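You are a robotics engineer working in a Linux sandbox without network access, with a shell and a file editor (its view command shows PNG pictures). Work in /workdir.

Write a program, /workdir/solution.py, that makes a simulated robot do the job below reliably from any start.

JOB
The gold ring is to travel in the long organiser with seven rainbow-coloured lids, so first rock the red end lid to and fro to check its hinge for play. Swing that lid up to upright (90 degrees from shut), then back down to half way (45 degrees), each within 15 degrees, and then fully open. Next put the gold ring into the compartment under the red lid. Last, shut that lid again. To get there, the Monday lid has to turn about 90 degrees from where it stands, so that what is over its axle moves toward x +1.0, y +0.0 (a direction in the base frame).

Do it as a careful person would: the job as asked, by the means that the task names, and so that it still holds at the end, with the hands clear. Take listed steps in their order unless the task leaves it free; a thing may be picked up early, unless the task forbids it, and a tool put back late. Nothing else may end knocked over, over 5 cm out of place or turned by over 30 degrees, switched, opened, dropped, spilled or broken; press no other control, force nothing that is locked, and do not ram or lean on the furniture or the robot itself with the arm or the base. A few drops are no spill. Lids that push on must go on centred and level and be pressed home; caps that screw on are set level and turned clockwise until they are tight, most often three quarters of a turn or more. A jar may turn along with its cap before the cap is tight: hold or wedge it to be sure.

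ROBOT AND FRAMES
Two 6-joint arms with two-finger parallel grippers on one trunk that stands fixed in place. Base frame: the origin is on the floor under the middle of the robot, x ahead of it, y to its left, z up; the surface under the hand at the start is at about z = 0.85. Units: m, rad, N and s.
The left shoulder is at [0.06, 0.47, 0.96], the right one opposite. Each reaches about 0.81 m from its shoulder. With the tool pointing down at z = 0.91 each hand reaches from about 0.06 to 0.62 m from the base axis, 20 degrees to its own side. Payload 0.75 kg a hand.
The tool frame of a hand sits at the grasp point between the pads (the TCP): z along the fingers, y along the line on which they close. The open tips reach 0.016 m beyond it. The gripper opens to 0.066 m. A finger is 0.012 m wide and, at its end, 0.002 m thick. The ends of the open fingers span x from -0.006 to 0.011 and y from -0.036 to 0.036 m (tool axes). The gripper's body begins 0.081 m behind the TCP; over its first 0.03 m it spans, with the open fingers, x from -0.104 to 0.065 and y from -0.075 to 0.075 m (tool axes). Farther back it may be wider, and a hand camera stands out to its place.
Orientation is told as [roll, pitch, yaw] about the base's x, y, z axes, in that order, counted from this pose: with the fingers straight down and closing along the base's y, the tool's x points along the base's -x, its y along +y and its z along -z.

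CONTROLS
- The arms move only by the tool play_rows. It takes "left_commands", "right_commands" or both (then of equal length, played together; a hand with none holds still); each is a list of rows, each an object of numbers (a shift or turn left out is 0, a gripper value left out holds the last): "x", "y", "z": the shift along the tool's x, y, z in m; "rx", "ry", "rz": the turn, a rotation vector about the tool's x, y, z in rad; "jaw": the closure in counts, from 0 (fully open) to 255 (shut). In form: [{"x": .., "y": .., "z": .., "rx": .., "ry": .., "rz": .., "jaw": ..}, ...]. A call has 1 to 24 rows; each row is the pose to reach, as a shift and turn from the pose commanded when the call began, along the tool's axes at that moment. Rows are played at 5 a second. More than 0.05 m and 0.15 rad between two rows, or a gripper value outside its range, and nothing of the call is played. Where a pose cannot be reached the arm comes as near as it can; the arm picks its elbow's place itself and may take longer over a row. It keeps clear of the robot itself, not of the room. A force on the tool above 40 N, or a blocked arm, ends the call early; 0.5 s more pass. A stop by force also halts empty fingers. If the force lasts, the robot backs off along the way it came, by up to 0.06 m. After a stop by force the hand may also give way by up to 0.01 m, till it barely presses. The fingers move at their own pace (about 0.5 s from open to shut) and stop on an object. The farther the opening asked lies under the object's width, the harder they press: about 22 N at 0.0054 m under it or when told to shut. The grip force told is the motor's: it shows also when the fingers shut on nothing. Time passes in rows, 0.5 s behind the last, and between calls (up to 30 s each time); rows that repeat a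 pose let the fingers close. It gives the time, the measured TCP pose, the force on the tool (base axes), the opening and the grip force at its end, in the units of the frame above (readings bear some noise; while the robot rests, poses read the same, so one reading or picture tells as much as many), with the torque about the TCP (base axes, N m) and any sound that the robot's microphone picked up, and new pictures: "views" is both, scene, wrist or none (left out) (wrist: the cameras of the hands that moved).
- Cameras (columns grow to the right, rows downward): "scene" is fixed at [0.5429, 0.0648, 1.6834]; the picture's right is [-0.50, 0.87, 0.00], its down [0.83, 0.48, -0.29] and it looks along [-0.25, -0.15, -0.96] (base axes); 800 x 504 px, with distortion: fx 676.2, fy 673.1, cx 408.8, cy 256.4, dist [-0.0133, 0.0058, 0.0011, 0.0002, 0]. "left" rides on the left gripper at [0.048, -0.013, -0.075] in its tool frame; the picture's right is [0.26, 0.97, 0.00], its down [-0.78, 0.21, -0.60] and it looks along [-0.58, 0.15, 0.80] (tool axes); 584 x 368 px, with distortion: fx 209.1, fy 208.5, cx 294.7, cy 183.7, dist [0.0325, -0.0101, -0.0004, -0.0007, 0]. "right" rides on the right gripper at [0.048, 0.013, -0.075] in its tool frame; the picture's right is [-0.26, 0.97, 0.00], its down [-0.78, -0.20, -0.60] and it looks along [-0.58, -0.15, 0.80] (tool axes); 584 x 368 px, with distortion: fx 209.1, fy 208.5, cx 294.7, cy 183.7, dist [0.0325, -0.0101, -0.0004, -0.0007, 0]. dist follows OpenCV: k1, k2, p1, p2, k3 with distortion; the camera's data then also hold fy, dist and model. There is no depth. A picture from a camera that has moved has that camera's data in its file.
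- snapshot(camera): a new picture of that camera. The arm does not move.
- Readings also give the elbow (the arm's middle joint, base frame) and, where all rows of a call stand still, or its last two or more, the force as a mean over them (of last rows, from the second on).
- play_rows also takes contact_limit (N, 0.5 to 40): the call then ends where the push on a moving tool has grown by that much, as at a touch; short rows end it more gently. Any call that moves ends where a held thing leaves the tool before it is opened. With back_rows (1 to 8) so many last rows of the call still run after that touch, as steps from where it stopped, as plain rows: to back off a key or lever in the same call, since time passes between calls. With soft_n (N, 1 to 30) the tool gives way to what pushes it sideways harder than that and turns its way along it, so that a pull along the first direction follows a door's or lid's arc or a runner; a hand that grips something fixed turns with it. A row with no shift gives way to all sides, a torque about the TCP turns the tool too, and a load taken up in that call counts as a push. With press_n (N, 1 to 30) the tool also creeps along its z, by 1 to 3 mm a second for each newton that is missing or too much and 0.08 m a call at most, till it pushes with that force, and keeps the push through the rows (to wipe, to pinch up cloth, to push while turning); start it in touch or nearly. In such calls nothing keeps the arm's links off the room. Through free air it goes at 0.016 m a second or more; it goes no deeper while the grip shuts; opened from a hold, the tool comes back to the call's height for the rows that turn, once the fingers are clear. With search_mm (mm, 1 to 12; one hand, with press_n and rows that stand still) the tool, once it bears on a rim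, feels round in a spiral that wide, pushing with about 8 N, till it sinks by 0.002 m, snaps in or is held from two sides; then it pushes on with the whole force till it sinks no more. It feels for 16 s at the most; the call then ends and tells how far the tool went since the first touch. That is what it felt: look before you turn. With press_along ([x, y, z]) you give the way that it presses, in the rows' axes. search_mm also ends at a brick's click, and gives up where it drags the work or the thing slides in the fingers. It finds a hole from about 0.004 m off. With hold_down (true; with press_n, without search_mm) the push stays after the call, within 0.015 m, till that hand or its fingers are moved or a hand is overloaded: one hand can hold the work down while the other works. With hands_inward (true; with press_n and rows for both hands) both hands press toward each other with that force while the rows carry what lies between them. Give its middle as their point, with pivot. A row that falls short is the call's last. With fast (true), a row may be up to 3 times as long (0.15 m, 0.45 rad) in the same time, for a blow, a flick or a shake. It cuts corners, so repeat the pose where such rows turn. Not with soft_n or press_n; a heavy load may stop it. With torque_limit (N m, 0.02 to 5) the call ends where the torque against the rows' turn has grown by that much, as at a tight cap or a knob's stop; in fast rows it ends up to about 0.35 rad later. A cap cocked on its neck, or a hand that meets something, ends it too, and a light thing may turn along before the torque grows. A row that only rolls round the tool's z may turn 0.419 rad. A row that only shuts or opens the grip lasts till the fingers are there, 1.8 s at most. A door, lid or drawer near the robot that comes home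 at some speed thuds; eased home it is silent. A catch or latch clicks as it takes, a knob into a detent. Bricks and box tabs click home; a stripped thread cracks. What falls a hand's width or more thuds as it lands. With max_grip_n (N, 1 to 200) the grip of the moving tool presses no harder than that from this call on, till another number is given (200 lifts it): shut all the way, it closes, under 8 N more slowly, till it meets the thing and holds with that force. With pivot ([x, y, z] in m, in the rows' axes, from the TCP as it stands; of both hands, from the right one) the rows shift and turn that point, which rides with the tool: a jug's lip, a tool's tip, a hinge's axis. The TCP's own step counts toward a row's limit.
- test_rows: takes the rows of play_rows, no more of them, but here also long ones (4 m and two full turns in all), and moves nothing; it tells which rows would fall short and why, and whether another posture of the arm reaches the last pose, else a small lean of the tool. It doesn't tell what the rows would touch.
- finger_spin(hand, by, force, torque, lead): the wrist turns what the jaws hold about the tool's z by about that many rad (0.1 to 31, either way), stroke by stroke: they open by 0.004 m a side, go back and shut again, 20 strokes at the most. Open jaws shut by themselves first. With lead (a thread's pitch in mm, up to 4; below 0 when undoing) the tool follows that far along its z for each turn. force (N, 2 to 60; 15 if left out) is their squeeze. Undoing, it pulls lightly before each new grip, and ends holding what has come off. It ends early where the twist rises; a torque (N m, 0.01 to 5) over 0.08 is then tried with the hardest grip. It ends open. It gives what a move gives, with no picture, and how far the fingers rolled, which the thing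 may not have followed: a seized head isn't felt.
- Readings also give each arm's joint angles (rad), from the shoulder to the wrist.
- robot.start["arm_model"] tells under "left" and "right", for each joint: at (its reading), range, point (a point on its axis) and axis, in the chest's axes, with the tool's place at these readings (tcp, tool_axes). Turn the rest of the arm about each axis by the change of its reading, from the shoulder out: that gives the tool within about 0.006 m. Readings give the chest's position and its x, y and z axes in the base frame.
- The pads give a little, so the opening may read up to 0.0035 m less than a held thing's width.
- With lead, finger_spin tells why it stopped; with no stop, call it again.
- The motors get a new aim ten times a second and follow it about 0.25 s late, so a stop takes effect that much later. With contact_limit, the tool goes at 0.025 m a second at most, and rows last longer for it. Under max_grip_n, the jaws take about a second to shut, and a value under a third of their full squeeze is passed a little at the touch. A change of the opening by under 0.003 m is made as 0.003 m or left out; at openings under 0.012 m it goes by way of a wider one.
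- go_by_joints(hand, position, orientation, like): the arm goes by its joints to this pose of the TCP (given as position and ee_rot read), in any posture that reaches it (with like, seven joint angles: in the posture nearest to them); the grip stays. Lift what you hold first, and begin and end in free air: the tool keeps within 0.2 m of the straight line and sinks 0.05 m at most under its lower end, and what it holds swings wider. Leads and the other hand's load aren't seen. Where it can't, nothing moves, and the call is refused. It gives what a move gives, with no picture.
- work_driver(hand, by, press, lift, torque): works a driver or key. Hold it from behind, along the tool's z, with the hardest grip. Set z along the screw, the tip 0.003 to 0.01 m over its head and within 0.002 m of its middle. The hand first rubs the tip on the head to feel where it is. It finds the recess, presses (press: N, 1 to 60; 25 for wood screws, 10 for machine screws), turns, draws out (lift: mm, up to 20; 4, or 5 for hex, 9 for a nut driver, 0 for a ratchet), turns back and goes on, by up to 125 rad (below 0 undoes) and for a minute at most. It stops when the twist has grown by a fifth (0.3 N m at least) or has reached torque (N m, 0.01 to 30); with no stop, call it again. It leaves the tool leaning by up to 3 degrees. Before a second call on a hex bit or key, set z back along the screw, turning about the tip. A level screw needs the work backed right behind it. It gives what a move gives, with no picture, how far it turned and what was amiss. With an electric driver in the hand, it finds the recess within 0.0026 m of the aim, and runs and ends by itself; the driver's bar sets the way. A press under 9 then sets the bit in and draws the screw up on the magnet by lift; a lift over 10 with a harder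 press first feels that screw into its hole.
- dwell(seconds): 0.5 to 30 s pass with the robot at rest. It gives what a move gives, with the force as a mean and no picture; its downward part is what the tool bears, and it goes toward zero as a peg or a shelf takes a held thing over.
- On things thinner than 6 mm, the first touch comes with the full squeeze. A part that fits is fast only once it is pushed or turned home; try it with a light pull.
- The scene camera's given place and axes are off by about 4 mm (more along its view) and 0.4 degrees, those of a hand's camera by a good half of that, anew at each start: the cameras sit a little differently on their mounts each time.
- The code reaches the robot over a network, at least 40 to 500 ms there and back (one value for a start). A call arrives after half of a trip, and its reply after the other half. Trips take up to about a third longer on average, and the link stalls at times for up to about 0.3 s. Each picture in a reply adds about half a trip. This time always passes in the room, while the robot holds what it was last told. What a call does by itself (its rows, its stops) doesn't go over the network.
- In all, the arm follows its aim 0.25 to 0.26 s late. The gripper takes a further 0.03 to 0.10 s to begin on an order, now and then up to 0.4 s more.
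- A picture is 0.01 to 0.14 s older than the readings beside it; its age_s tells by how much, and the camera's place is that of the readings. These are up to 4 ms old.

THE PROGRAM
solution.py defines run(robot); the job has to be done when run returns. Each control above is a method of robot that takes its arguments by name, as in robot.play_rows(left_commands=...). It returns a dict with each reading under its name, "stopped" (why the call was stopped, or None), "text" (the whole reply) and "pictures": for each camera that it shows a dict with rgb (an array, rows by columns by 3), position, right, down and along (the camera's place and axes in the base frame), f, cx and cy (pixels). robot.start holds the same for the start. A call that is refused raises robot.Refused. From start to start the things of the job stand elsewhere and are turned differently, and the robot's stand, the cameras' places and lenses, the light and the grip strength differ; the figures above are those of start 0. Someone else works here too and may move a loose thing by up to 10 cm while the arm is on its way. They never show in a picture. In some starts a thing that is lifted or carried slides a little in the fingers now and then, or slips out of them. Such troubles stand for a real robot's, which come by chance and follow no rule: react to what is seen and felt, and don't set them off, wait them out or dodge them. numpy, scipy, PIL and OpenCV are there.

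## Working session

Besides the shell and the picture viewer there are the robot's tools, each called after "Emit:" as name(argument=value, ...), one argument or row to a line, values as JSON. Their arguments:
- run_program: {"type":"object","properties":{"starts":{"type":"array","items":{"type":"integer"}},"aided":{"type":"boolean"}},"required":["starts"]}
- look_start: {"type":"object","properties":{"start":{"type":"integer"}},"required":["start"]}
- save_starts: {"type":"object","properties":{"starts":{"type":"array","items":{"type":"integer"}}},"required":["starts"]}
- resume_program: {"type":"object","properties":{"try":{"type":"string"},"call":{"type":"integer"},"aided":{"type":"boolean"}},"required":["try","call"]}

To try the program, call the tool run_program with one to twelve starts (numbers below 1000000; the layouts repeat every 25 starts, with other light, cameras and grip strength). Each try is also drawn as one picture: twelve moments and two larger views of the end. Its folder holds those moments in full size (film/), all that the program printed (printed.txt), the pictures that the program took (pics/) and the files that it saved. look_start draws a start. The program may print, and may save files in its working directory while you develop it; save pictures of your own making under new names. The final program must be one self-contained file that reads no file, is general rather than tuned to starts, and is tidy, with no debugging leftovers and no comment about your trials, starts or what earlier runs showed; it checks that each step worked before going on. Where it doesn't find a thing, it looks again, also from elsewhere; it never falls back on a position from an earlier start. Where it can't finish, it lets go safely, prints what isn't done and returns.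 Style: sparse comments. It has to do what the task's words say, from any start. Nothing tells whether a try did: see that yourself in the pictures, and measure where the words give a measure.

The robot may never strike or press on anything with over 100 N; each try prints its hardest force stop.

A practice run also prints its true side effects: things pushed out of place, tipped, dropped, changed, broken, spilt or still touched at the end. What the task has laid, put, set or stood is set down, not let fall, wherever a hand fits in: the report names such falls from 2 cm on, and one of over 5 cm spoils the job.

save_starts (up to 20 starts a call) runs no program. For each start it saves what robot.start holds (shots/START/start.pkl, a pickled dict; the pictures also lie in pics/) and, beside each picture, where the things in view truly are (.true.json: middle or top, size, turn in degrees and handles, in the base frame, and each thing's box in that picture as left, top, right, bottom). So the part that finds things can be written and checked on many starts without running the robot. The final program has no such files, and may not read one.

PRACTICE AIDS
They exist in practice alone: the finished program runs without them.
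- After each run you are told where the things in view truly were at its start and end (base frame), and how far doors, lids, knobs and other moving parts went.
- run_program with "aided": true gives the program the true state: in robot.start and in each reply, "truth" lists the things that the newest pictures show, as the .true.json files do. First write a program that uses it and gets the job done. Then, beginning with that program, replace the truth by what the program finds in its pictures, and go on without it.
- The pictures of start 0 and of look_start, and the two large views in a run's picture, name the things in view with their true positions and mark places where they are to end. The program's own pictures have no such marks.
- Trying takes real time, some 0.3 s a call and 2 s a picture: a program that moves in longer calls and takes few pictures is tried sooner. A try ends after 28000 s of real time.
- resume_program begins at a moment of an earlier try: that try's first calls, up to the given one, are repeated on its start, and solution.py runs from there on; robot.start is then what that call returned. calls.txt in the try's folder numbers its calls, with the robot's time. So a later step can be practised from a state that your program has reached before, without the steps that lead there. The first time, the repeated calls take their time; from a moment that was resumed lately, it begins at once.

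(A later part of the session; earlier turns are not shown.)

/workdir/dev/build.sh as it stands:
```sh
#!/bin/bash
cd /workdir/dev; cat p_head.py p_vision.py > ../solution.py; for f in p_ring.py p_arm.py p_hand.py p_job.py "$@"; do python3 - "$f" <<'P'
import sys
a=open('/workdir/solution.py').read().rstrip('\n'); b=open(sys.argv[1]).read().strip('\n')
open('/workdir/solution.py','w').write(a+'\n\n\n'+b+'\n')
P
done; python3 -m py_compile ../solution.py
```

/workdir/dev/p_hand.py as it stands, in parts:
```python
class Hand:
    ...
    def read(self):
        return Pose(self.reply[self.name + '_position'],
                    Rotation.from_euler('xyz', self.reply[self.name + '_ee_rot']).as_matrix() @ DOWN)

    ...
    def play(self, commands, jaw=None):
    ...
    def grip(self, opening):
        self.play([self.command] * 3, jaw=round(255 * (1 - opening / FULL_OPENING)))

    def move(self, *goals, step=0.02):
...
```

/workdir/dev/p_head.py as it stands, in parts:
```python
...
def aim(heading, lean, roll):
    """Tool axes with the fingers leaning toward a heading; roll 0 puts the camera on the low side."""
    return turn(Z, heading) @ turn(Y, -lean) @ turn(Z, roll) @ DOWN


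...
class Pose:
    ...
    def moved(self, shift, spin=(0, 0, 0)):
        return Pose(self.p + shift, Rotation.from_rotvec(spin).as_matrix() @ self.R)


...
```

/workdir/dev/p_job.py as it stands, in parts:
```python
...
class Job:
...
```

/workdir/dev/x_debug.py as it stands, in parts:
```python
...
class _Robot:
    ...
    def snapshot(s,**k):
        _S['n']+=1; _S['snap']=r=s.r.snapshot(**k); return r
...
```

Emit:
run_program(
  starts=[4000,4001,4002,4003,4004,4005,4006,4007,4008,4009,4010,4011],
)

```text
start 4000: the program ran to its end; ended at 176 s after 117 calls; force stops 0; side effects: none; picture: runs/045_start4000/film.png
truly, at the start (base frame, m): Monday lid middle [0.477, -0.036, 0.876], turned to -0.0 degrees (shut 0.0, open 120.0); gold ring middle [0.465, 0.117, 0.853], turned 36.0 degrees; Monday compartment top [0.48, -0.036, 0.853], turned -90.0 degrees; travel bottle cap middle [0.61, 0.18, 0.968], turned -80.0 degrees; Wednesday lid middle [0.477, -0.105, 0.876], turned to -0.0 degrees (shut 0.0, open 120.0); Thursday lid middle [0.477, -0.14, 0.876], turned to -0.0 degrees (shut 0.0, open 120.0); Tuesday lid middle [0.477, -0.071, 0.876], turned to -0.0 degrees (shut 0.0, open 120.0); Friday lid middle [0.477, -0.175, 0.876], turned to -0.0 degrees (shut 0.0, open 120.0); travel bottle middle [0.61, 0.18, 0.911], turned -80.0 degrees; Saturday lid middle [0.477, -0.209, 0.876], turned to -0.0 degrees (shut 0.0, open 120.0); weekly pill organiser middle [0.48, -0.14, 0.862], turned -90.0 degrees; mixing cup middle [0.6, 0.07, 0.885], turned -90.0 degrees; Sunday lid middle [0.477, -0.244, 0.876], turned to -0.0 degrees (shut 0.0, open 120.0); measuring jug middle [0.63, 0.33, 0.922], turned 110.0 degrees; hand wash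 bottle pump middle [0.715, 0.08, 1.009], slid to -0.0 (shut 0.0, open 0.012); lavender oil bottle cap middle [0.73, 0.18, 0.963], turned -90.0 degrees
truly, at the end (base frame, m): Monday lid middle [0.482, -0.036, 0.876], turned to -0.0 degrees (shut 0.0, open 120.0); Monday compartment top [0.485, -0.036, 0.853], turned -91.0 degrees; Sunday lid middle [0.479, -0.243, 0.876], turned to -0.0 degrees (shut 0.0, open 120.0); Saturday lid middle [0.48, -0.209, 0.876], turned to -0.0 degrees (shut 0.0, open 120.0); Friday lid middle [0.48, -0.174, 0.876], turned to -0.0 degrees (shut 0.0, open 120.0); Thursday lid middle [0.48, -0.14, 0.876], turned to -0.0 degrees (shut 0.0, open 120.0); weekly pill organiser middle [0.484, -0.14, 0.862], turned -91.0 degrees; Wednesday lid middle [0.481, -0.105, 0.876], turned to -0.0 degrees (shut 0.0, open 120.0); Tuesday lid middle [0.481, -0.07, 0.876], turned to -0.0 degrees (shut 0.0, open 120.0); travel bottle middle [0.61, 0.18, 0.911], turned -80.0 degrees; sponge middle [0.62, -0.36, 0.866]
truly, parts that move: Monday lid turns from 0 (shut) to 120 (open) degrees: -0 at the start, -0 to 120 on the way, -0 at the end; Wednesday lid turns from 0 (shut) to 120 (open) degrees: -0 at the start, -0 to -0 on the way, -0 at the end; Thursday lid turns from 0 (shut) to 120 (open) degrees: -0 at the start, -0 to -0 on the way, -0 at the end; Tuesday lid turns from 0 (shut) to 120 (open) degrees: -0 at the start, -0 to -0 on the way, -0 at the end; Friday lid turns from 0 (shut) to 120 (open) degrees: -0 at the start, -0 to -0 on the way, -0 at the end; Saturday lid turns from 0 (shut) to 120 (open) degrees: -0 at the start, -0 to -0 on the way, -0 at the end; Sunday lid turns from 0 (shut) to 120 (open) degrees: -0 at the start,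 -0 to -0 on the way, -0 at the end; hand wash bottle pump slides from 0 (shut) to 12 (open) mm: -0 at the start, -0 to -0 on the way, -0 at the end
Done.

start 4001: the program ran to its end; ended at 194 s after 122 calls; force stops 0; side effects: none; picture: runs/045_start4001/film.png
truly, at the start (base frame, m): Monday lid middle [0.477, -0.036, 0.876], turned to -0.0 degrees (shut 0.0, open 120.0); gold ring middle [0.454, 0.111, 0.853], turned 168.0 degrees; Monday compartment top [0.48, -0.036, 0.853], turned -90.0 degrees; Friday lid middle [0.477, -0.175, 0.876], turned to -0.0 degrees (shut 0.0, open 120.0); Saturday lid middle [0.477, -0.209, 0.876], turned to -0.0 degrees (shut 0.0, open 120.0); Thursday lid middle [0.477, -0.14, 0.876], turned to -0.0 degrees (shut 0.0, open 120.0); Sunday lid middle [0.477, -0.244, 0.876], turned to -0.0 degrees (shut 0.0, open 120.0); Wednesday lid middle [0.477, -0.106, 0.876], turned to -0.0 degrees (shut 0.0, open 120.0); weekly pill organiser middle [0.48, -0.14, 0.862], turned -90.0 degrees; Tuesday lid middle [0.477, -0.071, 0.876], turned to -0.0 degrees (shut 0.0, open 120.0); travel bottle cap middle [0.61, 0.18, 0.968], turned -80.0 degrees; mixing cup middle [0.6, 0.07, 0.885], turned -90.0 degrees; travel bottle middle [0.61, 0.18, 0.911], turned -80.0 degrees; sponge middle [0.62, -0.36, 0.866]
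truly, at the end (base frame, m): Monday lid middle [0.477, -0.036, 0.876], turned to -0.0 degrees (shut 0.0, open 120.0); Monday compartment top [0.481, -0.036, 0.853], turned -91.0 degrees; Sunday lid middle [0.472, -0.243, 0.876], turned to -0.0 degrees (shut 0.0, open 120.0); Saturday lid middle [0.473, -0.209, 0.876], turned to -0.0 degrees (shut 0.0, open 120.0); Friday lid middle [0.474, -0.174, 0.876], turned to -0.0 degrees (shut 0.0, open 120.0); Thursday lid middle [0.475, -0.14, 0.876], turned to -0.0 degrees (shut 0.0, open 120.0); weekly pill organiser middle [0.478, -0.14, 0.862], turned -91.0 degrees; Wednesday lid middle [0.476, -0.105, 0.876], turned to -0.0 degrees (shut 0.0, open 120.0); Tuesday lid middle [0.476, -0.071, 0.876], turned to -0.0 degrees (shut 0.0, open 120.0); sponge middle [0.62, -0.36, 0.866]
truly, parts that move: Monday lid turns from 0 (shut) to 120 (open) degrees: -0 at the start, -0 to 120 on the way, -0 at the end; Friday lid turns from 0 (shut) to 120 (open) degrees: -0 at the start, -0 to -0 on the way, -0 at the end; Saturday lid turns from 0 (shut) to 120 (open) degrees: -0 at the start, -0 to -0 on the way, -0 at the end; Thursday lid turns from 0 (shut) to 120 (open) degrees: -0 at the start, -0 to -0 on the way, -0 at the end; Sunday lid turns from 0 (shut) to 120 (open) degrees: -0 at the start, -0 to -0 on the way, -0 at the end; Wednesday lid turns from 0 (shut) to 120 (open) degrees: -0 at the start, -0 to -0 on the way, -0 at the end; Tuesday lid turns from 0 (shut) to 120 (open) degrees: -0 at the start, -0 to -0 on the way, -0 at the end; hand wash bottle pump slides from 0 (shut) to 12 (open) mm: -0 at the start, -0 to -0 on the way, -0 at the end
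Done.

start 4002: the program ran to its end; ended at 198 s after 133 calls; force stops 0; side effects: none; picture: runs/045_start4002/film.png
truly, at the start (base frame, m): Monday lid middle [0.527, -0.036, 0.876], turned to -0.0 degrees (shut 0.0, open 120.0); gold ring middle [0.426, 0.054, 0.853], turned -67.0 degrees; Monday compartment top [0.53, -0.036, 0.853], turned -90.0 degrees; Thursday lid middle [0.527, -0.14, 0.876], turned to -0.0 degrees (shut 0.0, open 120.0); Friday lid middle [0.527, -0.175, 0.876], turned to -0.0 degrees (shut 0.0, open 120.0); Wednesday lid middle [0.527, -0.105, 0.876], turned to -0.0 degrees (shut 0.0, open 120.0); Saturday lid middle [0.527, -0.209, 0.876], turned to -0.0 degrees (shut 0.0, open 120.0); Tuesday lid middle [0.527, -0.071, 0.876], turned to -0.0 degrees (shut 0.0, open 120.0); Sunday lid middle [0.527, -0.244, 0.876], turned to -0.0 degrees (shut 0.0, open 120.0); weekly pill organiser middle [0.53, -0.14, 0.862], turned -90.0 degrees; travel bottle cap middle [0.66, 0.18, 0.968], turned -80.0 degrees; travel bottle middle [0.66, 0.18, 0.911], turned -80.0 degrees; mixing cup middle [0.65, 0.07, 0.885], turned -90.0 degrees; measuring jug middle [0.68, 0.33, 0.922], turned 110.0 degrees; hand wash bottle pump middle [0.765, 0.08, 1.009], slid to -0.0 (shut 0.0, open 0.012); sponge middle [0.67, -0.36, 0.866]
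truly, at the end (base frame, m): Monday lid middle [0.53, -0.03, 0.876], turned to -0.0 degrees (shut 0.0, open 120.0); Monday compartment top [0.533, -0.03, 0.853], turned -91.0 degrees; Sunday lid middle [0.525, -0.237, 0.876], turned to -0.0 degrees (shut 0.0, open 120.0); Saturday lid middle [0.525, -0.203, 0.876], turned to -0.0 degrees (shut 0.0, open 120.0); Friday lid middle [0.526, -0.168, 0.876], turned to -0.0 degrees (shut 0.0, open 120.0); Thursday lid middle [0.527, -0.134, 0.876], turned to -0.0 degrees (shut 0.0, open 120.0); weekly pill organiser middle [0.53, -0.134, 0.862], turned -91.0 degrees; Wednesday lid middle [0.528, -0.099, 0.876], turned to -0.0 degrees (shut 0.0, open 120.0); Tuesday lid middle [0.529, -0.065, 0.876], turned to -0.0 degrees (shut 0.0, open 120.0)
truly, parts that move: Monday lid turns from 0 (shut) to 120 (open) degrees: -0 at the start, -0 to 120 on the way, -0 at the end; Thursday lid turns from 0 (shut) to 120 (open) degrees: -0 at the start, -0 to -0 on the way, -0 at the end; Friday lid turns from 0 (shut) to 120 (open) degrees: -0 at the start, -0 to -0 on the way, -0 at the end; Wednesday lid turns from 0 (shut) to 120 (open) degrees: -0 at the start, -0 to -0 on the way, -0 at the end; Saturday lid turns from 0 (shut) to 120 (open) degrees: -0 at the start, -0 to -0 on the way, -0 at the end; Tuesday lid turns from 0 (shut) to 120 (open) degrees: -0 at the start, -0 to -0 on the way, -0 at the end; Sunday lid turns from 0 (shut) to 120 (open) degrees: -0 at the start, -0 to -0 on the way, -0 at the end; hand wash bottle pump slides from 0 (shut) to 12 (open) mm: -0 at the start, -0 to -0 on the way, -0 at the end
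Done.

start 4003: the program ran to its end; ended at 160 s after 117 calls; force stops 0; side effects: none; picture: runs/045_start4003/film.png
truly, at the start (base frame, m): Monday lid middle [0.527, -0.036, 0.876], turned to -0.0 degrees (shut 0.0, open 120.0); gold ring middle [0.348, -0.086, 0.853], turned 65.0 degrees; Monday compartment top [0.53, -0.036, 0.853], turned -90.0 degrees; Sunday lid middle [0.527, -0.244, 0.876], turned to -0.0 degrees (shut 0.0, open 120.0); Saturday lid middle [0.527, -0.209, 0.876], turned to -0.0 degrees (shut 0.0, open 120.0); Friday lid middle [0.527, -0.175, 0.876], turned to -0.0 degrees (shut 0.0, open 120.0); Thursday lid middle [0.527, -0.14, 0.876], turned to -0.0 degrees (shut 0.0, open 120.0); Wednesday lid middle [0.527, -0.106, 0.876], turned to -0.0 degrees (shut 0.0, open 120.0); weekly pill organiser middle [0.53, -0.14, 0.862], turned -90.0 degrees; Tuesday lid middle [0.527, -0.071, 0.876], turned to -0.0 degrees (shut 0.0, open 120.0); travel bottle cap middle [0.66, 0.18, 0.968], turned -80.0 degrees; sponge middle [0.67, -0.36, 0.866]; mixing cup middle [0.65, 0.07, 0.885], turned -90.0 degrees; travel bottle middle [0.66, 0.18, 0.911], turned -80.0 degrees
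truly, at the end (base frame, m): Monday lid middle [0.529, -0.032, 0.876], turned to -0.0 degrees (shut 0.0, open 120.0); Monday compartment top [0.533, -0.032, 0.853], turned -91.0 degrees; Sunday lid middle [0.527, -0.239, 0.876], turned to -0.0 degrees (shut 0.0, open 120.0); Saturday lid middle [0.527, -0.205, 0.876], turned to -0.0 degrees (shut 0.0, open 120.0); Friday lid middle [0.527, -0.17, 0.876], turned to -0.0 degrees (shut 0.0, open 120.0); Thursday lid middle [0.528, -0.135, 0.876], turned to -0.0 degrees (shut 0.0, open 120.0); weekly pill organiser middle [0.531, -0.135, 0.862], turned -91.0 degrees; Wednesday lid middle [0.528, -0.101, 0.876], turned to -0.0 degrees (shut 0.0, open 120.0); Tuesday lid middle [0.529, -0.066, 0.876], turned to -0.0 degrees (shut 0.0, open 120.0)
truly, parts that move: Monday lid turns from 0 (shut) to 120 (open) degrees: -0 at the start, -0 to 120 on the way, -0 at the end; Sunday lid turns from 0 (shut) to 120 (open) degrees: -0 at the start, -0 to -0 on the way, -0 at the end; Saturday lid turns from 0 (shut) to 120 (open) degrees: -0 at the start, -0 to -0 on the way, -0 at the end; Friday lid turns from 0 (shut) to 120 (open) degrees: -0 at the start, -0 to -0 on the way, -0 at the end; Thursday lid turns from 0 (shut) to 120 (open) degrees: -0 at the start, -0 to -0 on the way, -0 at the end; Wednesday lid turns from 0 (shut) to 120 (open) degrees: -0 at the start, -0 to -0 on the way, -0 at the end; Tuesday lid turns from 0 (shut) to 120 (open) degrees: -0 at the start, -0 to -0 on the way, -0 at the end
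Done.

start 4004: the program ran to its end; ended at 191 s after 130 calls; force stops 0; side effects: none; picture: runs/045_start4004/film.png
truly, at the start (base frame, m): Monday lid middle [0.477, -0.036, 0.876], turned to -0.0 degrees (shut 0.0, open 120.0); gold ring middle [0.3, -0.036, 0.853], turned 22.0 degrees; Monday compartment top [0.48, -0.036, 0.853], turned -90.0 degrees; Thursday lid middle [0.477, -0.14, 0.876], turned to -0.0 degrees (shut 0.0, open 120.0); Friday lid middle [0.477, -0.175, 0.876], turned to -0.0 degrees (shut 0.0, open 120.0); Wednesday lid middle [0.477, -0.105, 0.876], turned to -0.0 degrees (shut 0.0, open 120.0); Saturday lid middle [0.477, -0.209, 0.876], turned to -0.0 degrees (shut 0.0, open 120.0); Tuesday lid middle [0.477, -0.071, 0.876], turned to -0.0 degrees (shut 0.0, open 120.0); weekly pill organiser middle [0.48, -0.14, 0.862], turned -90.0 degrees; Sunday lid middle [0.477, -0.244, 0.876], turned to -0.0 degrees (shut 0.0, open 120.0); travel bottle cap middle [0.61, 0.18, 0.968], turned -80.0 degrees; travel bottle middle [0.61, 0.18, 0.911], turned -80.0 degrees; mixing cup middle [0.6, 0.07, 0.885], turned -90.0 degrees; sponge middle [0.62, -0.36, 0.866]; vitamin caplet middle [0.693, -0.095, 0.857], turned -90.0 degrees; vitamin caplet middle [0.693, -0.07, 0.857], turned -90.0 degrees
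truly, at the end (base frame, m): Monday lid middle [0.484, -0.033, 0.876], turned to -0.0 degrees (shut 0.0, open 120.0); Monday compartment top [0.487, -0.033, 0.853], turned -92.0 degrees; Sunday lid middle [0.478, -0.24, 0.876], turned to -0.0 degrees (shut 0.0, open 120.0); Saturday lid middle [0.479, -0.205, 0.876], turned to -0.0 degrees (shut 0.0, open 120.0); Friday lid middle [0.48, -0.171, 0.876], turned to -0.0 degrees (shut 0.0, open 120.0); Thursday lid middle [0.481, -0.136, 0.876], turned to -0.0 degrees (shut 0.0, open 120.0); weekly pill organiser middle [0.484, -0.136, 0.862], turned -92.0 degrees; Wednesday lid middle [0.482, -0.102, 0.876], turned to -0.0 degrees (shut 0.0, open 120.0); Tuesday lid middle [0.483, -0.067, 0.876], turned to -0.0 degrees (shut 0.0, open 120.0); travel bottle cap middle [0.61, 0.18, 0.968], turned -80.0 degrees; measuring jug middle [0.63, 0.33, 0.922], turned 110.0 degrees; travel bottle middle [0.61, 0.18, 0.911], turned -80.0 degrees
truly, parts that move: Monday lid turns from 0 (shut) to 120 (open) degrees: -0 at the start, -0 to 120 on the way, -0 at the end; Thursday lid turns from 0 (shut) to 120 (open) degrees: -0 at the start, -0 to -0 on the way, -0 at the end; Friday lid turns from 0 (shut) to 120 (open) degrees: -0 at the start, -0 to -0 on the way, -0 at the end; Wednesday lid turns from 0 (shut) to 120 (open) degrees: -0 at the start, -0 to -0 on the way, -0 at the end; Saturday lid turns from 0 (shut) to 120 (open) degrees: -0 at the start, -0 to -0 on the way, -0 at the end; Tuesday lid turns from 0 (shut) to 120 (open) degrees: -0 at the start, -0 to -0 on the way, -0 at the end; Sunday lid turns from 0 (shut) to 120 (open) degrees: -0 at the start, -0 to -0 on the way, -0 at the end; hand wash bottle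 pump slides from 0 (shut) to 12 (open) mm: -0 at the start, -0 to -0 on the way, -0 at the end
Done.

start 4005: the program ran to its end; ended at 420 s after 275 calls; force stops 0; side effects: pill box tipped; gold ring on the floor; pill box was pushed out of place; pill box is still touched; pill box sun is still touched; pill box was dropped, not set down; picture: runs/045_start4005/film.png
truly, at the start (base frame, m): Monday lid middle [0.477, -0.036, 0.876], turned to -0.0 degrees (shut 0.0, open 120.0); gold ring middle [0.384, 0.015, 0.853], turned -107.0 degrees; Monday compartment top [0.48, -0.036, 0.853], turned -90.0 degrees; travel bottle cap middle [0.61, 0.18, 0.968], turned -80.0 degrees; Wednesday lid middle [0.477, -0.105, 0.876], turned to -0.0 degrees (shut 0.0, open 120.0); Thursday lid middle [0.477, -0.14, 0.876], turned to -0.0 degrees (shut 0.0, open 120.0); Tuesday lid middle [0.477, -0.071, 0.876], turned to -0.0 degrees (shut 0.0, open 120.0); Friday lid middle [0.477, -0.175, 0.876], turned to -0.0 degrees (shut 0.0, open 120.0); Saturday lid middle [0.477, -0.209, 0.876], turned to -0.0 degrees (shut 0.0, open 120.0); weekly pill organiser middle [0.48, -0.14, 0.862], turned -90.0 degrees; travel bottle middle [0.61, 0.18, 0.911], turned -80.0 degrees; Sunday lid middle [0.477, -0.244, 0.876], turned to -0.0 degrees (shut 0.0, open 120.0); mixing cup middle [0.6, 0.07, 0.885], turned -90.0 degrees; measuring jug middle [0.63, 0.33, 0.922], turned 110.0 degrees; hand wash bottle pump middle [0.715, 0.08, 1.009], slid to -0.0 (shut 0.0, open 0.012); lavender oil bottle cap middle [0.73, 0.18, 0.963], turned -90.0 degrees
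truly, at the end (base frame, m): Monday lid middle [0.22, 0.211, 0.032], turned to 4.5 degrees (shut 0.0, open 120.0); gold ring middle [0.27, 0.632, 0.003], turned 156.0 degrees; Monday compartment top [0.201, 0.228, 0.029], turned -134.0 degrees; travel bottle cap middle [0.61, 0.18, 0.968], turned -80.0 degrees; travel bottle middle [0.61, 0.18, 0.911], turned -80.0 degrees; measuring jug middle [0.63, 0.33, 0.922], turned 110.0 degrees; sponge middle [0.62, -0.36, 0.866]
truly, parts that move: Monday lid turns from 0 (shut) to 120 (open) degrees: -0 at the start, -0 to 120 on the way, 4.5 at the end; Wednesday lid turns from 0 (shut) to 120 (open) degrees: -0 at the start, -0 to -0 on the way, -0 at the end; Thursday lid turns from 0 (shut) to 120 (open) degrees: -0 at the start, -0 to -0 on the way, -0 at the end; Tuesday lid turns from 0 (shut) to 120 (open) degrees: -0 at the start, -0 to -0 on the way, -0 at the end; Friday lid turns from 0 (shut) to 120 (open) degrees: -0 at the start, -0 to -0 on the way, -0 at the end; Saturday lid turns from 0 (shut) to 120 (open) degrees: -0 at the start, -0 to -0 on the way, -0 at the end; Sunday lid turns from 0 (shut) to 120 (open) degrees: -0 at the start, -0 to -0 on the way, -0 at the end; hand wash bottle pump slides from 0 (shut) to 12 (open) mm: -0 at the start, -0 to -0 on the way, -0 at the end
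Setback while putting the ring in: the ring was not found lying flat.
Setback while putting the ring in: the organiser was not found.
Setback while putting the ring in: the organiser was not found.
Setback while putting the ring in: the organiser was not found.
Setback while putting the ring in: the organiser was not found.
Setback while putting the ring in: the organiser was not found.
Not done: putting the ring in, shutting the lid.

start 4006: the program ran to its end; ended at 213 s after 142 calls; force stops 0; side effects: none; picture: runs/045_start4006/film.png
truly, at the start (base frame, m): Monday lid middle [0.427, -0.086, 0.876], turned to -0.0 degrees (shut 0.0, open 120.0); gold ring middle [0.48, -0.049, 0.853], turned 118.0 degrees; Monday compartment top [0.43, -0.086, 0.853], turned -90.0 degrees; Sunday lid middle [0.427, -0.294, 0.876], turned to -0.0 degrees (shut 0.0, open 120.0); Saturday lid middle [0.427, -0.259, 0.876], turned to -0.0 degrees (shut 0.0, open 120.0); Friday lid middle [0.427, -0.225, 0.876], turned to -0.0 degrees (shut 0.0, open 120.0); Thursday lid middle [0.427, -0.19, 0.876], turned to -0.0 degrees (shut 0.0, open 120.0); weekly pill organiser middle [0.43, -0.19, 0.862], turned -90.0 degrees; Wednesday lid middle [0.427, -0.155, 0.876], turned to -0.0 degrees (shut 0.0, open 120.0); Tuesday lid middle [0.427, -0.121, 0.876], turned to -0.0 degrees (shut 0.0, open 120.0); sponge middle [0.57, -0.41, 0.866]; travel bottle cap middle [0.56, 0.13, 0.968], turned -80.0 degrees; travel bottle middle [0.56, 0.13, 0.911], turned -80.0 degrees; mixing cup middle [0.55, 0.02, 0.885], turned -90.0 degrees; toothbrush head middle [0.727, -0.24, 1.023], turned -90.0 degrees; electric toothbrush button middle [0.713, -0.24, 0.94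], slid to -0.0 (shut 0.0, open 0.002)
truly, at the end (base frame, m): Monday lid middle [0.431, -0.086, 0.876], turned to -0.0 degrees (shut 0.0, open 120.0); gold ring middle [0.436, -0.086, 0.856], turned 117.0 degrees; Monday compartment top [0.434, -0.086, 0.853], turned -90.0 degrees; Sunday lid middle [0.43, -0.294, 0.876], turned to -0.0 degrees (shut 0.0, open 120.0); Saturday lid middle [0.43, -0.259, 0.876], turned to -0.0 degrees (shut 0.0, open 120.0); Friday lid middle [0.43, -0.225, 0.876], turned to -0.0 degrees (shut 0.0, open 120.0); Thursday lid middle [0.431, -0.19, 0.876], turned to -0.0 degrees (shut 0.0, open 120.0); weekly pill organiser middle [0.434, -0.19, 0.862], turned -90.0 degrees; Wednesday lid middle [0.431, -0.155, 0.876], turned to -0.0 degrees (shut 0.0, open 120.0); Tuesday lid middle [0.431, -0.121, 0.876], turned to -0.0 degrees (shut 0.0, open 120.0); travel bottle cap middle [0.56, 0.13, 0.968], turned -80.0 degrees; measuring jug middle [0.58, 0.28, 0.922], turned 110.0 degrees; travel bottle middle [0.56, 0.13, 0.911], turned -80.0 degrees; silver ring middle [0.56, 0.422, 0.857], turned -90.0 degrees; jewellery dish middle [0.58, 0.47, 0.858], turned -90.0 degrees; mixing cup middle [0.55, 0.02, 0.885], turned -90.0 degrees
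truly, parts that move: Monday lid turns from 0 (shut) to 120 (open) degrees: -0 at the start, -0 to 120 on the way, -0 at the end; Sunday lid turns from 0 (shut) to 120 (open) degrees: -0 at the start, -0 to -0 on the way, -0 at the end; Saturday lid turns from 0 (shut) to 120 (open) degrees: -0 at the start, -0 to -0 on the way, -0 at the end; Friday lid turns from 0 (shut) to 120 (open) degrees: -0 at the start, -0 to -0 on the way, -0 at the end; Thursday lid turns from 0 (shut) to 120 (open) degrees: -0 at the start, -0 to -0 on the way, -0 at the end; Wednesday lid turns from 0 (shut) to 120 (open) degrees: -0 at the start, -0 to -0 on the way, -0 at the end; Tuesday lid turns from 0 (shut) to 120 (open) degrees: -0 at the start, -0 to -0 on the way, -0 at the end; electric toothbrush button slides from 0 (shut) to 2 (open) mm: -0 at the start, -0 to -0 on the way, -0 at the end
Done.

start 4007: the program ran to its end; ended at 193 s after 134 calls; force stops 0; side effects: none; picture: runs/045_start4007/film.png
truly, at the start (base frame, m): Monday lid middle [0.477, -0.036, 0.876], turned to -0.0 degrees (shut 0.0, open 120.0); gold ring middle [0.31, -0.05, 0.853], turned -75.0 degrees; Monday compartment top [0.48, -0.036, 0.853], turned -90.0 degrees; Thursday lid middle [0.477, -0.14, 0.876], turned to -0.0 degrees (shut 0.0, open 120.0); Friday lid middle [0.477, -0.175, 0.876], turned to -0.0 degrees (shut 0.0, open 120.0); Wednesday lid middle [0.477, -0.105, 0.876], turned to -0.0 degrees (shut 0.0, open 120.0); Saturday lid middle [0.477, -0.209, 0.876], turned to -0.0 degrees (shut 0.0, open 120.0); Tuesday lid middle [0.477, -0.071, 0.876], turned to -0.0 degrees (shut 0.0, open 120.0); weekly pill organiser middle [0.48, -0.14, 0.862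], turned -90.0 degrees; Sunday lid middle [0.477, -0.244, 0.876], turned to -0.0 degrees (shut 0.0, open 120.0); travel bottle cap middle [0.61, 0.18, 0.968], turned -80.0 degrees; mixing cup middle [0.6, 0.07, 0.885], turned -90.0 degrees; travel bottle middle [0.61, 0.18, 0.911], turned -80.0 degrees; sponge middle [0.62, -0.36, 0.866]; vitamin caplet middle [0.693, -0.095, 0.857], turned -90.0 degrees; vitamin caplet middle [0.693, -0.07, 0.857], turned -90.0 degrees
truly, at the end (base frame, m): Monday lid middle [0.484, -0.034, 0.876], turned to -0.0 degrees (shut 0.0, open 120.0); Monday compartment top [0.487, -0.034, 0.853], turned -91.0 degrees; Sunday lid middle [0.479, -0.241, 0.876], turned to -0.0 degrees (shut 0.0, open 120.0); Saturday lid middle [0.48, -0.207, 0.876], turned to -0.0 degrees (shut 0.0, open 120.0); Friday lid middle [0.48, -0.172, 0.876], turned to -0.0 degrees (shut 0.0, open 120.0); Thursday lid middle [0.481, -0.137, 0.876], turned to -0.0 degrees (shut 0.0, open 120.0); weekly pill organiser middle [0.485, -0.137, 0.862], turned -91.0 degrees; Wednesday lid middle [0.482, -0.103, 0.876], turned to -0.0 degrees (shut 0.0, open 120.0); Tuesday lid middle [0.483, -0.068, 0.876], turned to -0.0 degrees (shut 0.0, open 120.0); travel bottle cap middle [0.61, 0.18, 0.968], turned -80.0 degrees; measuring jug middle [0.63, 0.33, 0.922], turned 110.0 degrees; travel bottle middle [0.61, 0.18, 0.911], turned -80.0 degrees; sponge middle [0.62, -0.36, 0.866]
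truly, parts that move: Monday lid turns from 0 (shut) to 120 (open) degrees: -0 at the start, -0 to 120 on the way, -0 at the end; Thursday lid turns from 0 (shut) to 120 (open) degrees: -0 at the start, -0 to -0 on the way, -0 at the end; Friday lid turns from 0 (shut) to 120 (open) degrees: -0 at the start, -0 to -0 on the way, -0 at the end; Wednesday lid turns from 0 (shut) to 120 (open) degrees: -0 at the start, -0 to -0 on the way, -0 at the end; Saturday lid turns from 0 (shut) to 120 (open) degrees: -0 at the start, -0 to -0 on the way, -0 at the end; Tuesday lid turns from 0 (shut) to 120 (open) degrees: -0 at the start, -0 to -0 on the way, -0 at the end; Sunday lid turns from 0 (shut) to 120 (open) degrees: -0 at the start, -0 to -0 on the way, -0 at the end
Done.

start 4008: the program ran to its end; ended at 183 s after 124 calls; force stops 0; side effects: none; picture: runs/045_start4008/film.png
truly, at the start (base frame, m): Monday lid middle [0.477, 0.014, 0.876], turned to -0.0 degrees (shut 0.0, open 120.0); gold ring middle [0.409, 0.124, 0.853], turned -98.0 degrees; Monday compartment top [0.48, 0.014, 0.853], turned -90.0 degrees; Thursday lid middle [0.477, -0.09, 0.876], turned to -0.0 degrees (shut 0.0, open 120.0); Wednesday lid middle [0.477, -0.055, 0.876], turned to -0.0 degrees (shut 0.0, open 120.0); Tuesday lid middle [0.477, -0.021, 0.876], turned to -0.0 degrees (shut 0.0, open 120.0); Friday lid middle [0.477, -0.125, 0.876], turned to -0.0 degrees (shut 0.0, open 120.0); Saturday lid middle [0.477, -0.159, 0.876], turned to -0.0 degrees (shut 0.0, open 120.0); weekly pill organiser middle [0.48, -0.09, 0.862], turned -90.0 degrees; Sunday lid middle [0.477, -0.194, 0.876], turned to -0.0 degrees (shut 0.0, open 120.0); travel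 bottle cap middle [0.61, 0.23, 0.968], turned -80.0 degrees; mixing cup middle [0.6, 0.12, 0.885], turned -90.0 degrees; travel bottle middle [0.61, 0.23, 0.911], turned -80.0 degrees; hand wash bottle pump middle [0.715, 0.13, 1.009], slid to -0.0 (shut 0.0, open 0.012); measuring jug middle [0.63, 0.38, 0.922], turned 110.0 degrees; hand wash bottle middle [0.72, 0.13, 0.917], turned -90.0 degrees
truly, at the end (base frame, m): Monday lid middle [0.473, 0.015, 0.876], turned to -0.0 degrees (shut 0.0, open 120.0); Monday compartment top [0.476, 0.015, 0.853], turned -91.0 degrees; Sunday lid middle [0.468, -0.192, 0.876], turned to -0.0 degrees (shut 0.0, open 120.0); Saturday lid middle [0.469, -0.158, 0.876], turned to -0.0 degrees (shut 0.0, open 120.0); Friday lid middle [0.47, -0.123, 0.876], turned to -0.0 degrees (shut 0.0, open 120.0); Thursday lid middle [0.471, -0.089, 0.876], turned to -0.0 degrees (shut 0.0, open 120.0); weekly pill organiser middle [0.474, -0.089, 0.862], turned -91.0 degrees; Wednesday lid middle [0.471, -0.054, 0.876], turned to -0.0 degrees (shut 0.0, open 120.0); travel bottle cap middle [0.61, 0.23, 0.968], turned -80.0 degrees; Tuesday lid middle [0.472, -0.02, 0.876], turned to -0.0 degrees (shut 0.0, open 120.0); travel bottle middle [0.61, 0.23, 0.911], turned -80.0 degrees; measuring jug middle [0.63, 0.38, 0.922], turned 110.0 degrees; mixing cup middle [0.6, 0.12, 0.885], turned -90.0 degrees
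truly, parts that move: Monday lid turns from 0 (shut) to 120 (open) degrees: -0 at the start, -0 to 120 on the way, -0 at the end; Thursday lid turns from 0 (shut) to 120 (open) degrees: -0 at the start, -0 to -0 on the way, -0 at the end; Wednesday lid turns from 0 (shut) to 120 (open) degrees: -0 at the start, -0 to -0 on the way, -0 at the end; Tuesday lid turns from 0 (shut) to 120 (open) degrees: -0 at the start, -0 to -0 on the way, -0 at the end; Friday lid turns from 0 (shut) to 120 (open) degrees: -0 at the start, -0 to -0 on the way, -0 at the end; Saturday lid turns from 0 (shut) to 120 (open) degrees: -0 at the start, -0 to -0 on the way, -0 at the end; Sunday lid turns from 0 (shut) to 120 (open) degrees: -0 at the start, -0 to -0 on the way, -0 at the end; hand wash bottle pump slides from 0 (shut) to 12 (open) mm: -0 at the start, -0 to -0 on the way, -0 at the end
Done.

start 4009: the program ran to its end; ended at 180 s after 112 calls; force stops 0; side effects: none; picture: runs/045_start4009/film.png
truly, at the start (base frame, m): Monday lid middle [0.477, -0.036, 0.876], turned to -0.0 degrees (shut 0.0, open 120.0); gold ring middle [0.425, 0.129, 0.853], turned 107.0 degrees; Monday compartment top [0.48, -0.036, 0.853], turned -90.0 degrees; Wednesday lid middle [0.477, -0.106, 0.876], turned to -0.0 degrees (shut 0.0, open 120.0); Tuesday lid middle [0.477, -0.071, 0.876], turned to -0.0 degrees (shut 0.0, open 120.0); travel bottle cap middle [0.61, 0.18, 0.968], turned -80.0 degrees; Thursday lid middle [0.477, -0.14, 0.876], turned to -0.0 degrees (shut 0.0, open 120.0); Friday lid middle [0.477, -0.175, 0.876], turned to -0.0 degrees (shut 0.0, open 120.0); weekly pill organiser middle [0.48, -0.14, 0.862], turned -90.0 degrees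; Saturday lid middle [0.477, -0.209, 0.876], turned to -0.0 degrees (shut 0.0, open 120.0); travel bottle middle [0.61, 0.18, 0.911], turned -80.0 degrees; Sunday lid middle [0.477, -0.244, 0.876], turned to -0.0 degrees (shut 0.0, open 120.0); mixing cup middle [0.6, 0.07, 0.885], turned -90.0 degrees; measuring jug middle [0.63, 0.33, 0.922], turned 110.0 degrees; hand wash bottle pump middle [0.715, 0.08, 1.009], slid to -0.0 (shut 0.0, open 0.012); lavender oil bottle cap middle [0.73, 0.18, 0.963], turned -90.0 degrees
truly, at the end (base frame, m): Monday lid middle [0.484, -0.034, 0.876], turned to -0.0 degrees (shut 0.0, open 120.0); Monday compartment top [0.487, -0.034, 0.853], turned -91.0 degrees; Sunday lid middle [0.48, -0.241, 0.876], turned to -0.0 degrees (shut 0.0, open 120.0); Saturday lid middle [0.481, -0.207, 0.876], turned to -0.0 degrees (shut 0.0, open 120.0); Friday lid middle [0.481, -0.172, 0.876], turned to -0.0 degrees (shut 0.0, open 120.0); Thursday lid middle [0.482, -0.138, 0.876], turned to -0.0 degrees (shut 0.0, open 120.0); weekly pill organiser middle [0.485, -0.138, 0.862], turned -91.0 degrees; Wednesday lid middle [0.483, -0.103, 0.876], turned to -0.0 degrees (shut 0.0, open 120.0); Tuesday lid middle [0.483, -0.069, 0.876], turned to -0.0 degrees (shut 0.0, open 120.0); travel bottle cap middle [0.61, 0.18, 0.968], turned -80.0 degrees; travel bottle middle [0.61, 0.18, 0.911], turned -80.0 degrees; measuring jug middle [0.63, 0.33, 0.922], turned 110.0 degrees; sponge middle [0.62, -0.36, 0.866]
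truly, parts that move: Monday lid turns from 0 (shut) to 120 (open) degrees: -0 at the start, -0 to 120 on the way, -0 at the end; Wednesday lid turns from 0 (shut) to 120 (open) degrees: -0 at the start, -0 to -0 on the way, -0 at the end; Tuesday lid turns from 0 (shut) to 120 (open) degrees: -0 at the start, -0 to -0 on the way, -0 at the end; Thursday lid turns from 0 (shut) to 120 (open) degrees: -0 at the start, -0 to -0 on the way, -0 at the end; Friday lid turns from 0 (shut) to 120 (open) degrees: -0 at the start, -0 to -0 on the way, -0 at the end; Saturday lid turns from 0 (shut) to 120 (open) degrees: -0 at the start, -0 to -0 on the way, -0 at the end; Sunday lid turns from 0 (shut) to 120 (open) degrees: -0 at the start, -0 to -0 on the way, -0 at the end; hand wash bottle pump slides from 0 (shut) to 12 (open) mm: -0 at the start, -0 to -0 on the way, -0 at the end
Done.

start 4010: the program ran to its end; ended at 241 s after 136 calls; force stops 0; side effects: none; picture: runs/045_start4010/film.png
truly, at the start (base frame, m): Monday lid middle [0.527, -0.036, 0.876], turned to -0.0 degrees (shut 0.0, open 120.0); gold ring middle [0.358, -0.117, 0.853], turned -150.0 degrees; Monday compartment top [0.53, -0.036, 0.853], turned -90.0 degrees; Saturday lid middle [0.527, -0.209, 0.876], turned to -0.0 degrees (shut 0.0, open 120.0); Friday lid middle [0.527, -0.175, 0.876], turned to -0.0 degrees (shut 0.0, open 120.0); Sunday lid middle [0.527, -0.244, 0.876], turned to -0.0 degrees (shut 0.0, open 120.0); Thursday lid middle [0.527, -0.14, 0.876], turned to -0.0 degrees (shut 0.0, open 120.0); Wednesday lid middle [0.527, -0.105, 0.876], turned to -0.0 degrees (shut 0.0, open 120.0); weekly pill organiser middle [0.53, -0.14, 0.862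], turned -90.0 degrees; Tuesday lid middle [0.527, -0.071, 0.876], turned to -0.0 degrees (shut 0.0, open 120.0); travel bottle cap middle [0.66, 0.18, 0.968], turned -80.0 degrees; mixing cup middle [0.65, 0.07, 0.885], turned -90.0 degrees; travel bottle middle [0.66, 0.18, 0.911], turned -80.0 degrees
truly, at the end (base frame, m): Monday lid middle [0.529, -0.029, 0.876], turned to -0.0 degrees (shut 0.0, open 120.0); gold ring middle [0.535, -0.027, 0.856], turned -145.0 degrees; Monday compartment top [0.532, -0.029, 0.853], turned -91.0 degrees; Sunday lid middle [0.524, -0.236, 0.876], turned to -0.0 degrees (shut 0.0, open 120.0); Saturday lid middle [0.524, -0.202, 0.876], turned to -0.0 degrees (shut 0.0, open 120.0); Friday lid middle [0.525, -0.167, 0.876], turned to -0.0 degrees (shut 0.0, open 120.0); Thursday lid middle [0.526, -0.133, 0.876], turned to -0.0 degrees (shut 0.0, open 120.0); weekly pill organiser middle [0.529, -0.133, 0.862], turned -91.0 degrees; Wednesday lid middle [0.527, -0.098, 0.876], turned to -0.0 degrees (shut 0.0, open 120.0); Tuesday lid middle [0.528, -0.064, 0.876], turned to -0.0 degrees (shut 0.0, open 120.0); travel bottle cap middle [0.66, 0.18, 0.968], turned -80.0 degrees
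truly, parts that move: Monday lid turns from 0 (shut) to 120 (open) degrees: -0 at the start, -0 to 120 on the way, -0 at the end; Saturday lid turns from 0 (shut) to 120 (open) degrees: -0 at the start, -0 to -0 on the way, -0 at the end; Friday lid turns from 0 (shut) to 120 (open) degrees: -0 at the start, -0 to -0 on the way, -0 at the end; Sunday lid turns from 0 (shut) to 120 (open) degrees: -0 at the start, -0 to -0 on the way, -0 at the end; Thursday lid turns from 0 (shut) to 120 (open) degrees: -0 at the start, -0 to -0 on the way, -0 at the end; Wednesday lid turns from 0 (shut) to 120 (open) degrees: -0 at the start, -0 to -0 on the way, -0 at the end; Tuesday lid turns from 0 (shut) to 120 (open) degrees: -0 at the start, -0 to -0 on the way, -0 at the end; hand wash bottle pump slides from 0 (shut) to 12 (open) mm: -0 at the start, -0 to -0 on the way, -0 at the end
Done.

start 4011: the program ran to its end; ended at 155 s after 112 calls; force stops 0; side effects: none; picture: runs/045_start4011/film.png
truly, at the start (base frame, m): Monday lid middle [0.477, -0.086, 0.876], turned to -0.0 degrees (shut 0.0, open 120.0); gold ring middle [0.384, -0.096, 0.853], turned -163.0 degrees; Monday compartment top [0.48, -0.086, 0.853], turned -90.0 degrees; Friday lid middle [0.477, -0.225, 0.876], turned to -0.0 degrees (shut 0.0, open 120.0); Thursday lid middle [0.477, -0.19, 0.876], turned to -0.0 degrees (shut 0.0, open 120.0); Saturday lid middle [0.477, -0.259, 0.876], turned to -0.0 degrees (shut 0.0, open 120.0); Wednesday lid middle [0.477, -0.156, 0.876], turned to -0.0 degrees (shut 0.0, open 120.0); Sunday lid middle [0.477, -0.294, 0.876], turned to -0.0 degrees (shut 0.0, open 120.0); weekly pill organiser middle [0.48, -0.19, 0.862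], turned -90.0 degrees; Tuesday lid middle [0.477, -0.121, 0.876], turned to -0.0 degrees (shut 0.0, open 120.0); travel bottle cap middle [0.61, 0.13, 0.968], turned -80.0 degrees; travel bottle middle [0.61, 0.13, 0.911], turned -80.0 degrees; mixing cup middle [0.6, 0.02, 0.885], turned -90.0 degrees; sponge middle [0.62, -0.41, 0.866]; vitamin caplet middle [0.693, -0.145, 0.857], turned -90.0 degrees; vitamin caplet middle [0.693, -0.12, 0.857], turned -90.0 degrees
truly, at the end (base frame, m): Monday lid middle [0.483, -0.08, 0.876], turned to -0.0 degrees (shut 0.0, open 120.0); gold ring middle [0.489, -0.078, 0.856], turned -160.0 degrees; Monday compartment top [0.486, -0.08, 0.853], turned -91.0 degrees; Sunday lid middle [0.479, -0.287, 0.876], turned to -0.0 degrees (shut 0.0, open 120.0); Saturday lid middle [0.48, -0.253, 0.876], turned to -0.0 degrees (shut 0.0, open 120.0); Friday lid middle [0.48, -0.218, 0.876], turned to -0.0 degrees (shut 0.0, open 120.0); Thursday lid middle [0.481, -0.184, 0.876], turned to -0.0 degrees (shut 0.0, open 120.0); weekly pill organiser middle [0.484, -0.184, 0.862], turned -91.0 degrees; Wednesday lid middle [0.482, -0.149, 0.876], turned to -0.0 degrees (shut 0.0, open 120.0); Tuesday lid middle [0.482, -0.115, 0.876], turned to -0.0 degrees (shut 0.0, open 120.0); measuring jug middle [0.63, 0.28, 0.922], turned 110.0 degrees; travel bottle cap middle [0.61, 0.13, 0.968], turned -80.0 degrees; travel bottle middle [0.61, 0.13, 0.911], turned -80.0 degrees; sponge middle [0.62, -0.41, 0.866]
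truly, parts that move: Monday lid turns from 0 (shut) to 120 (open) degrees: -0 at the start, -0 to 120 on the way, -0 at the end; Friday lid turns from 0 (shut) to 120 (open) degrees: -0 at the start, -0 to -0 on the way, -0 at the end; Thursday lid turns from 0 (shut) to 120 (open) degrees: -0 at the start, -0 to -0 on the way, -0 at the end; Saturday lid turns from 0 (shut) to 120 (open) degrees: -0 at the start, -0 to -0 on the way, -0 at the end; Wednesday lid turns from 0 (shut) to 120 (open) degrees: -0 at the start, -0 to -0 on the way, -0 at the end; Sunday lid turns from 0 (shut) to 120 (open) degrees: -0 at the start, -0 to -0 on the way, -0 at the end; Tuesday lid turns from 0 (shut) to 120 (open) degrees: -0 at the start, -0 to -0 on the way, -0 at the end
Done.
```

View /workdir/runs/045_start4005/film.png

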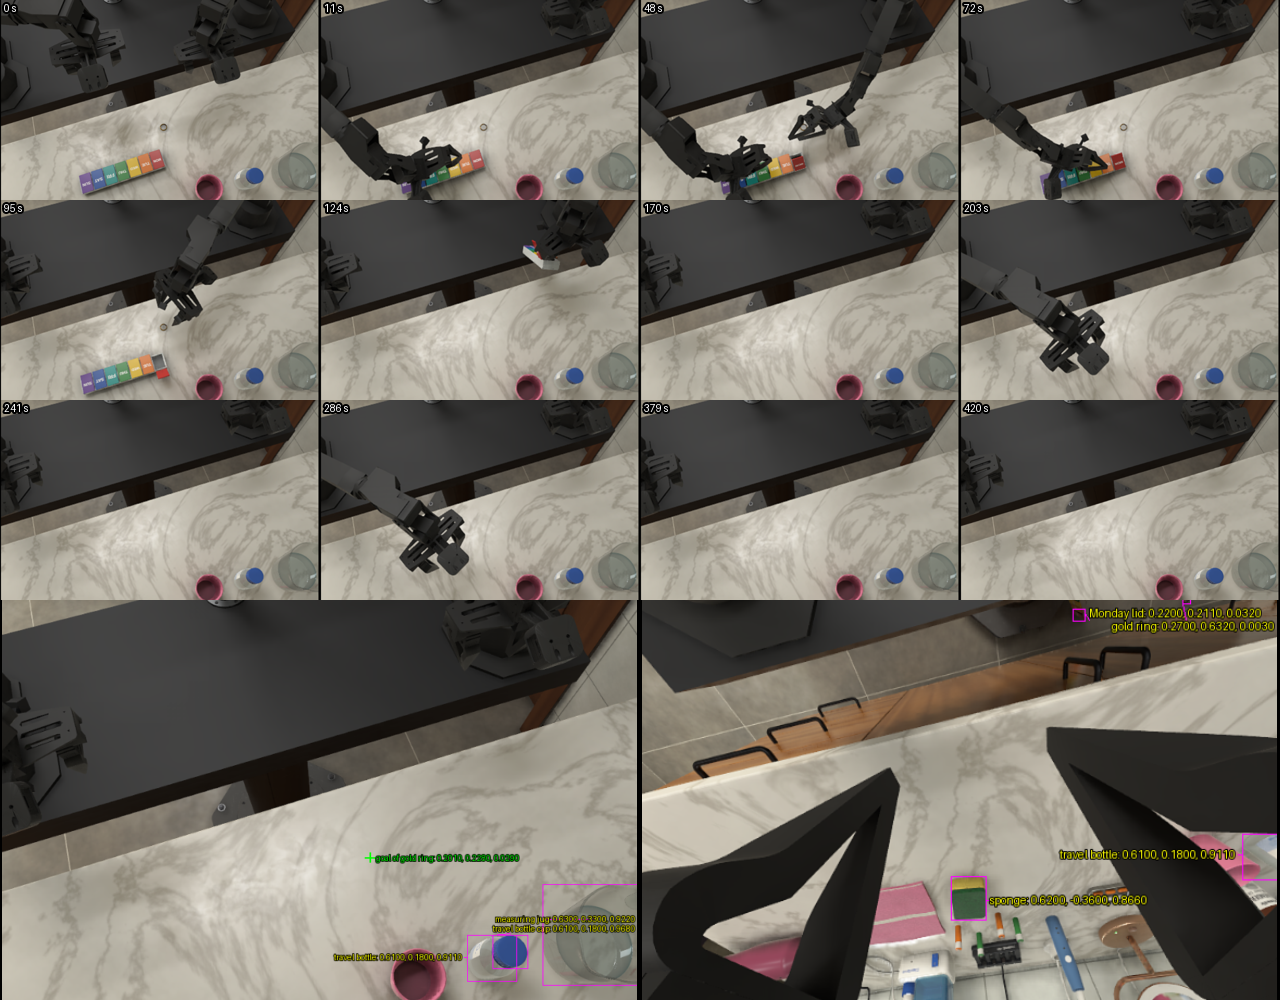

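```bash
cd /workdir/runs/045_start4005; ls pics | grep png | tr '\n' ' '; echo; sed -n 70,112p calls.txt | tr '\n' ';'
```

```text
000_left.png 000_right.png 000_scene.png 001_left.png 002_right.png 006_scene.png 007_scene.png 010_right.png 022_left.png 024_left.png 027_left.png 051_left.png 058_right.png 060_right.png 068_right.png 076_right.png 079_right.png 087_right.png 089_scene.png 094_left.png 097_left.png 100_left.png 107_left.png 109_left.png 120_scene.png 123_right.png 128_left.png 133_right.png 138_left.png 143_right.png 147_left.png 150_scene.png 153_right.png 158_left.png 162_right.png 167_left.png 172_right.png 176_left.png 179_scene.png 182_right.png 186_left.png 191_right.png 195_left.png 200_right.png 204_left.png 207_scene.png 210_right.png 214_left.png 219_right.png 223_left.png 228_right.png 232_left.png 234_scene.png 237_right.png 241_left.png 246_right.png 250_left.png 254_right.png 259_left.png 261_scene.png 264_right.png 268_left.png 272_right.png 277_left.png 281_right.png 285_left.png 288_scene.png 291_right.png 295_left.png 299_right.png 304_left.png 308_right.png 312_left.png 
70 82.5 s play_rows;71 84.5 s play_rows;72 85.7 s play_rows;73 85.7 s snapshot;74 89.0 s play_rows;75 89.0 s snapshot;76 95.4 s play_rows;77 96.2 s play_rows;78 97.4 s play_rows;79 97.5 s snapshot;80 98.9 s play_rows;81 100.1 s play_rows;82 100.2 s snapshot;83 101.0 s play_rows;84 101.0 s snapshot;85 102.9 s play_rows;86 104.3 s play_rows;87 106.2 s play_rows;88 108.4 s play_rows;89 109.4 s play_rows;90 109.5 s snapshot;91 111.2 s play_rows;92 111.2 s snapshot;93 112.3 s play_rows;94 113.0 s play_rows;95 114.0 s play_rows;96 115.4 s play_rows;97 116.8 s play_rows;98 118.7 s play_rows;99 124.1 s play_rows;100 125.9 s play_rows;101 126.0 s snapshot;102 128.2 s play_rows;103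 130.7 s play_rows;104 130.7 s snapshot;105 133.6 s play_rows;106 135.7 s play_rows;107 138.2 s play_rows;108 138.3 s snapshot;109 141.2 s play_rows;110 142.8 s play_rows;111 145.1 s play_rows;112 145.2 s snapshot;
```

```bash
cd /workdir/dev; cat > x_probe.py <<'E'
def run(robot):
    keep=pickle.load(open('/workdir/shots/0/start.pkl','rb'))
    r=_Robot(robot)
    st=dict(robot.start); st.setdefault('arm_model',keep['arm_model'])
    st['pictures']={n:robot.snapshot(camera=n)['pictures'][n] for n in ('left','right')}
    r.start=st
    job=Job(r); L,R=job.left,job.right
    def show(tag):
        s=r.snapshot(camera='right'); s2=r.snapshot(camera='left')
        print(tag,L.read.p*1e3,L.read.R[:,2]*100,'%.1f'%(L.opening*1e3),L.force,[(x['name'][:6],x['centre'],x.get('tilt'),x.get('now')) for x in s['truth']+s2['truth'] if x['name'] in('gold ring','weekly pill organiser','Monday compartment')][:3])
    R.grip(0.066)
    R.move(Pose([0.40,-0.12,0.97],aim(50,50,0)),Pose([0.445,-0.075,0.905],aim(50,60,0)),step=0.03)
    show('a')
    for i in range(2):
        L.play([L.command.moved(0.025*Z)]); show('r%d'%i)
E
./build.sh x_debug.py x_probe.py
```

```text
(no output)
```

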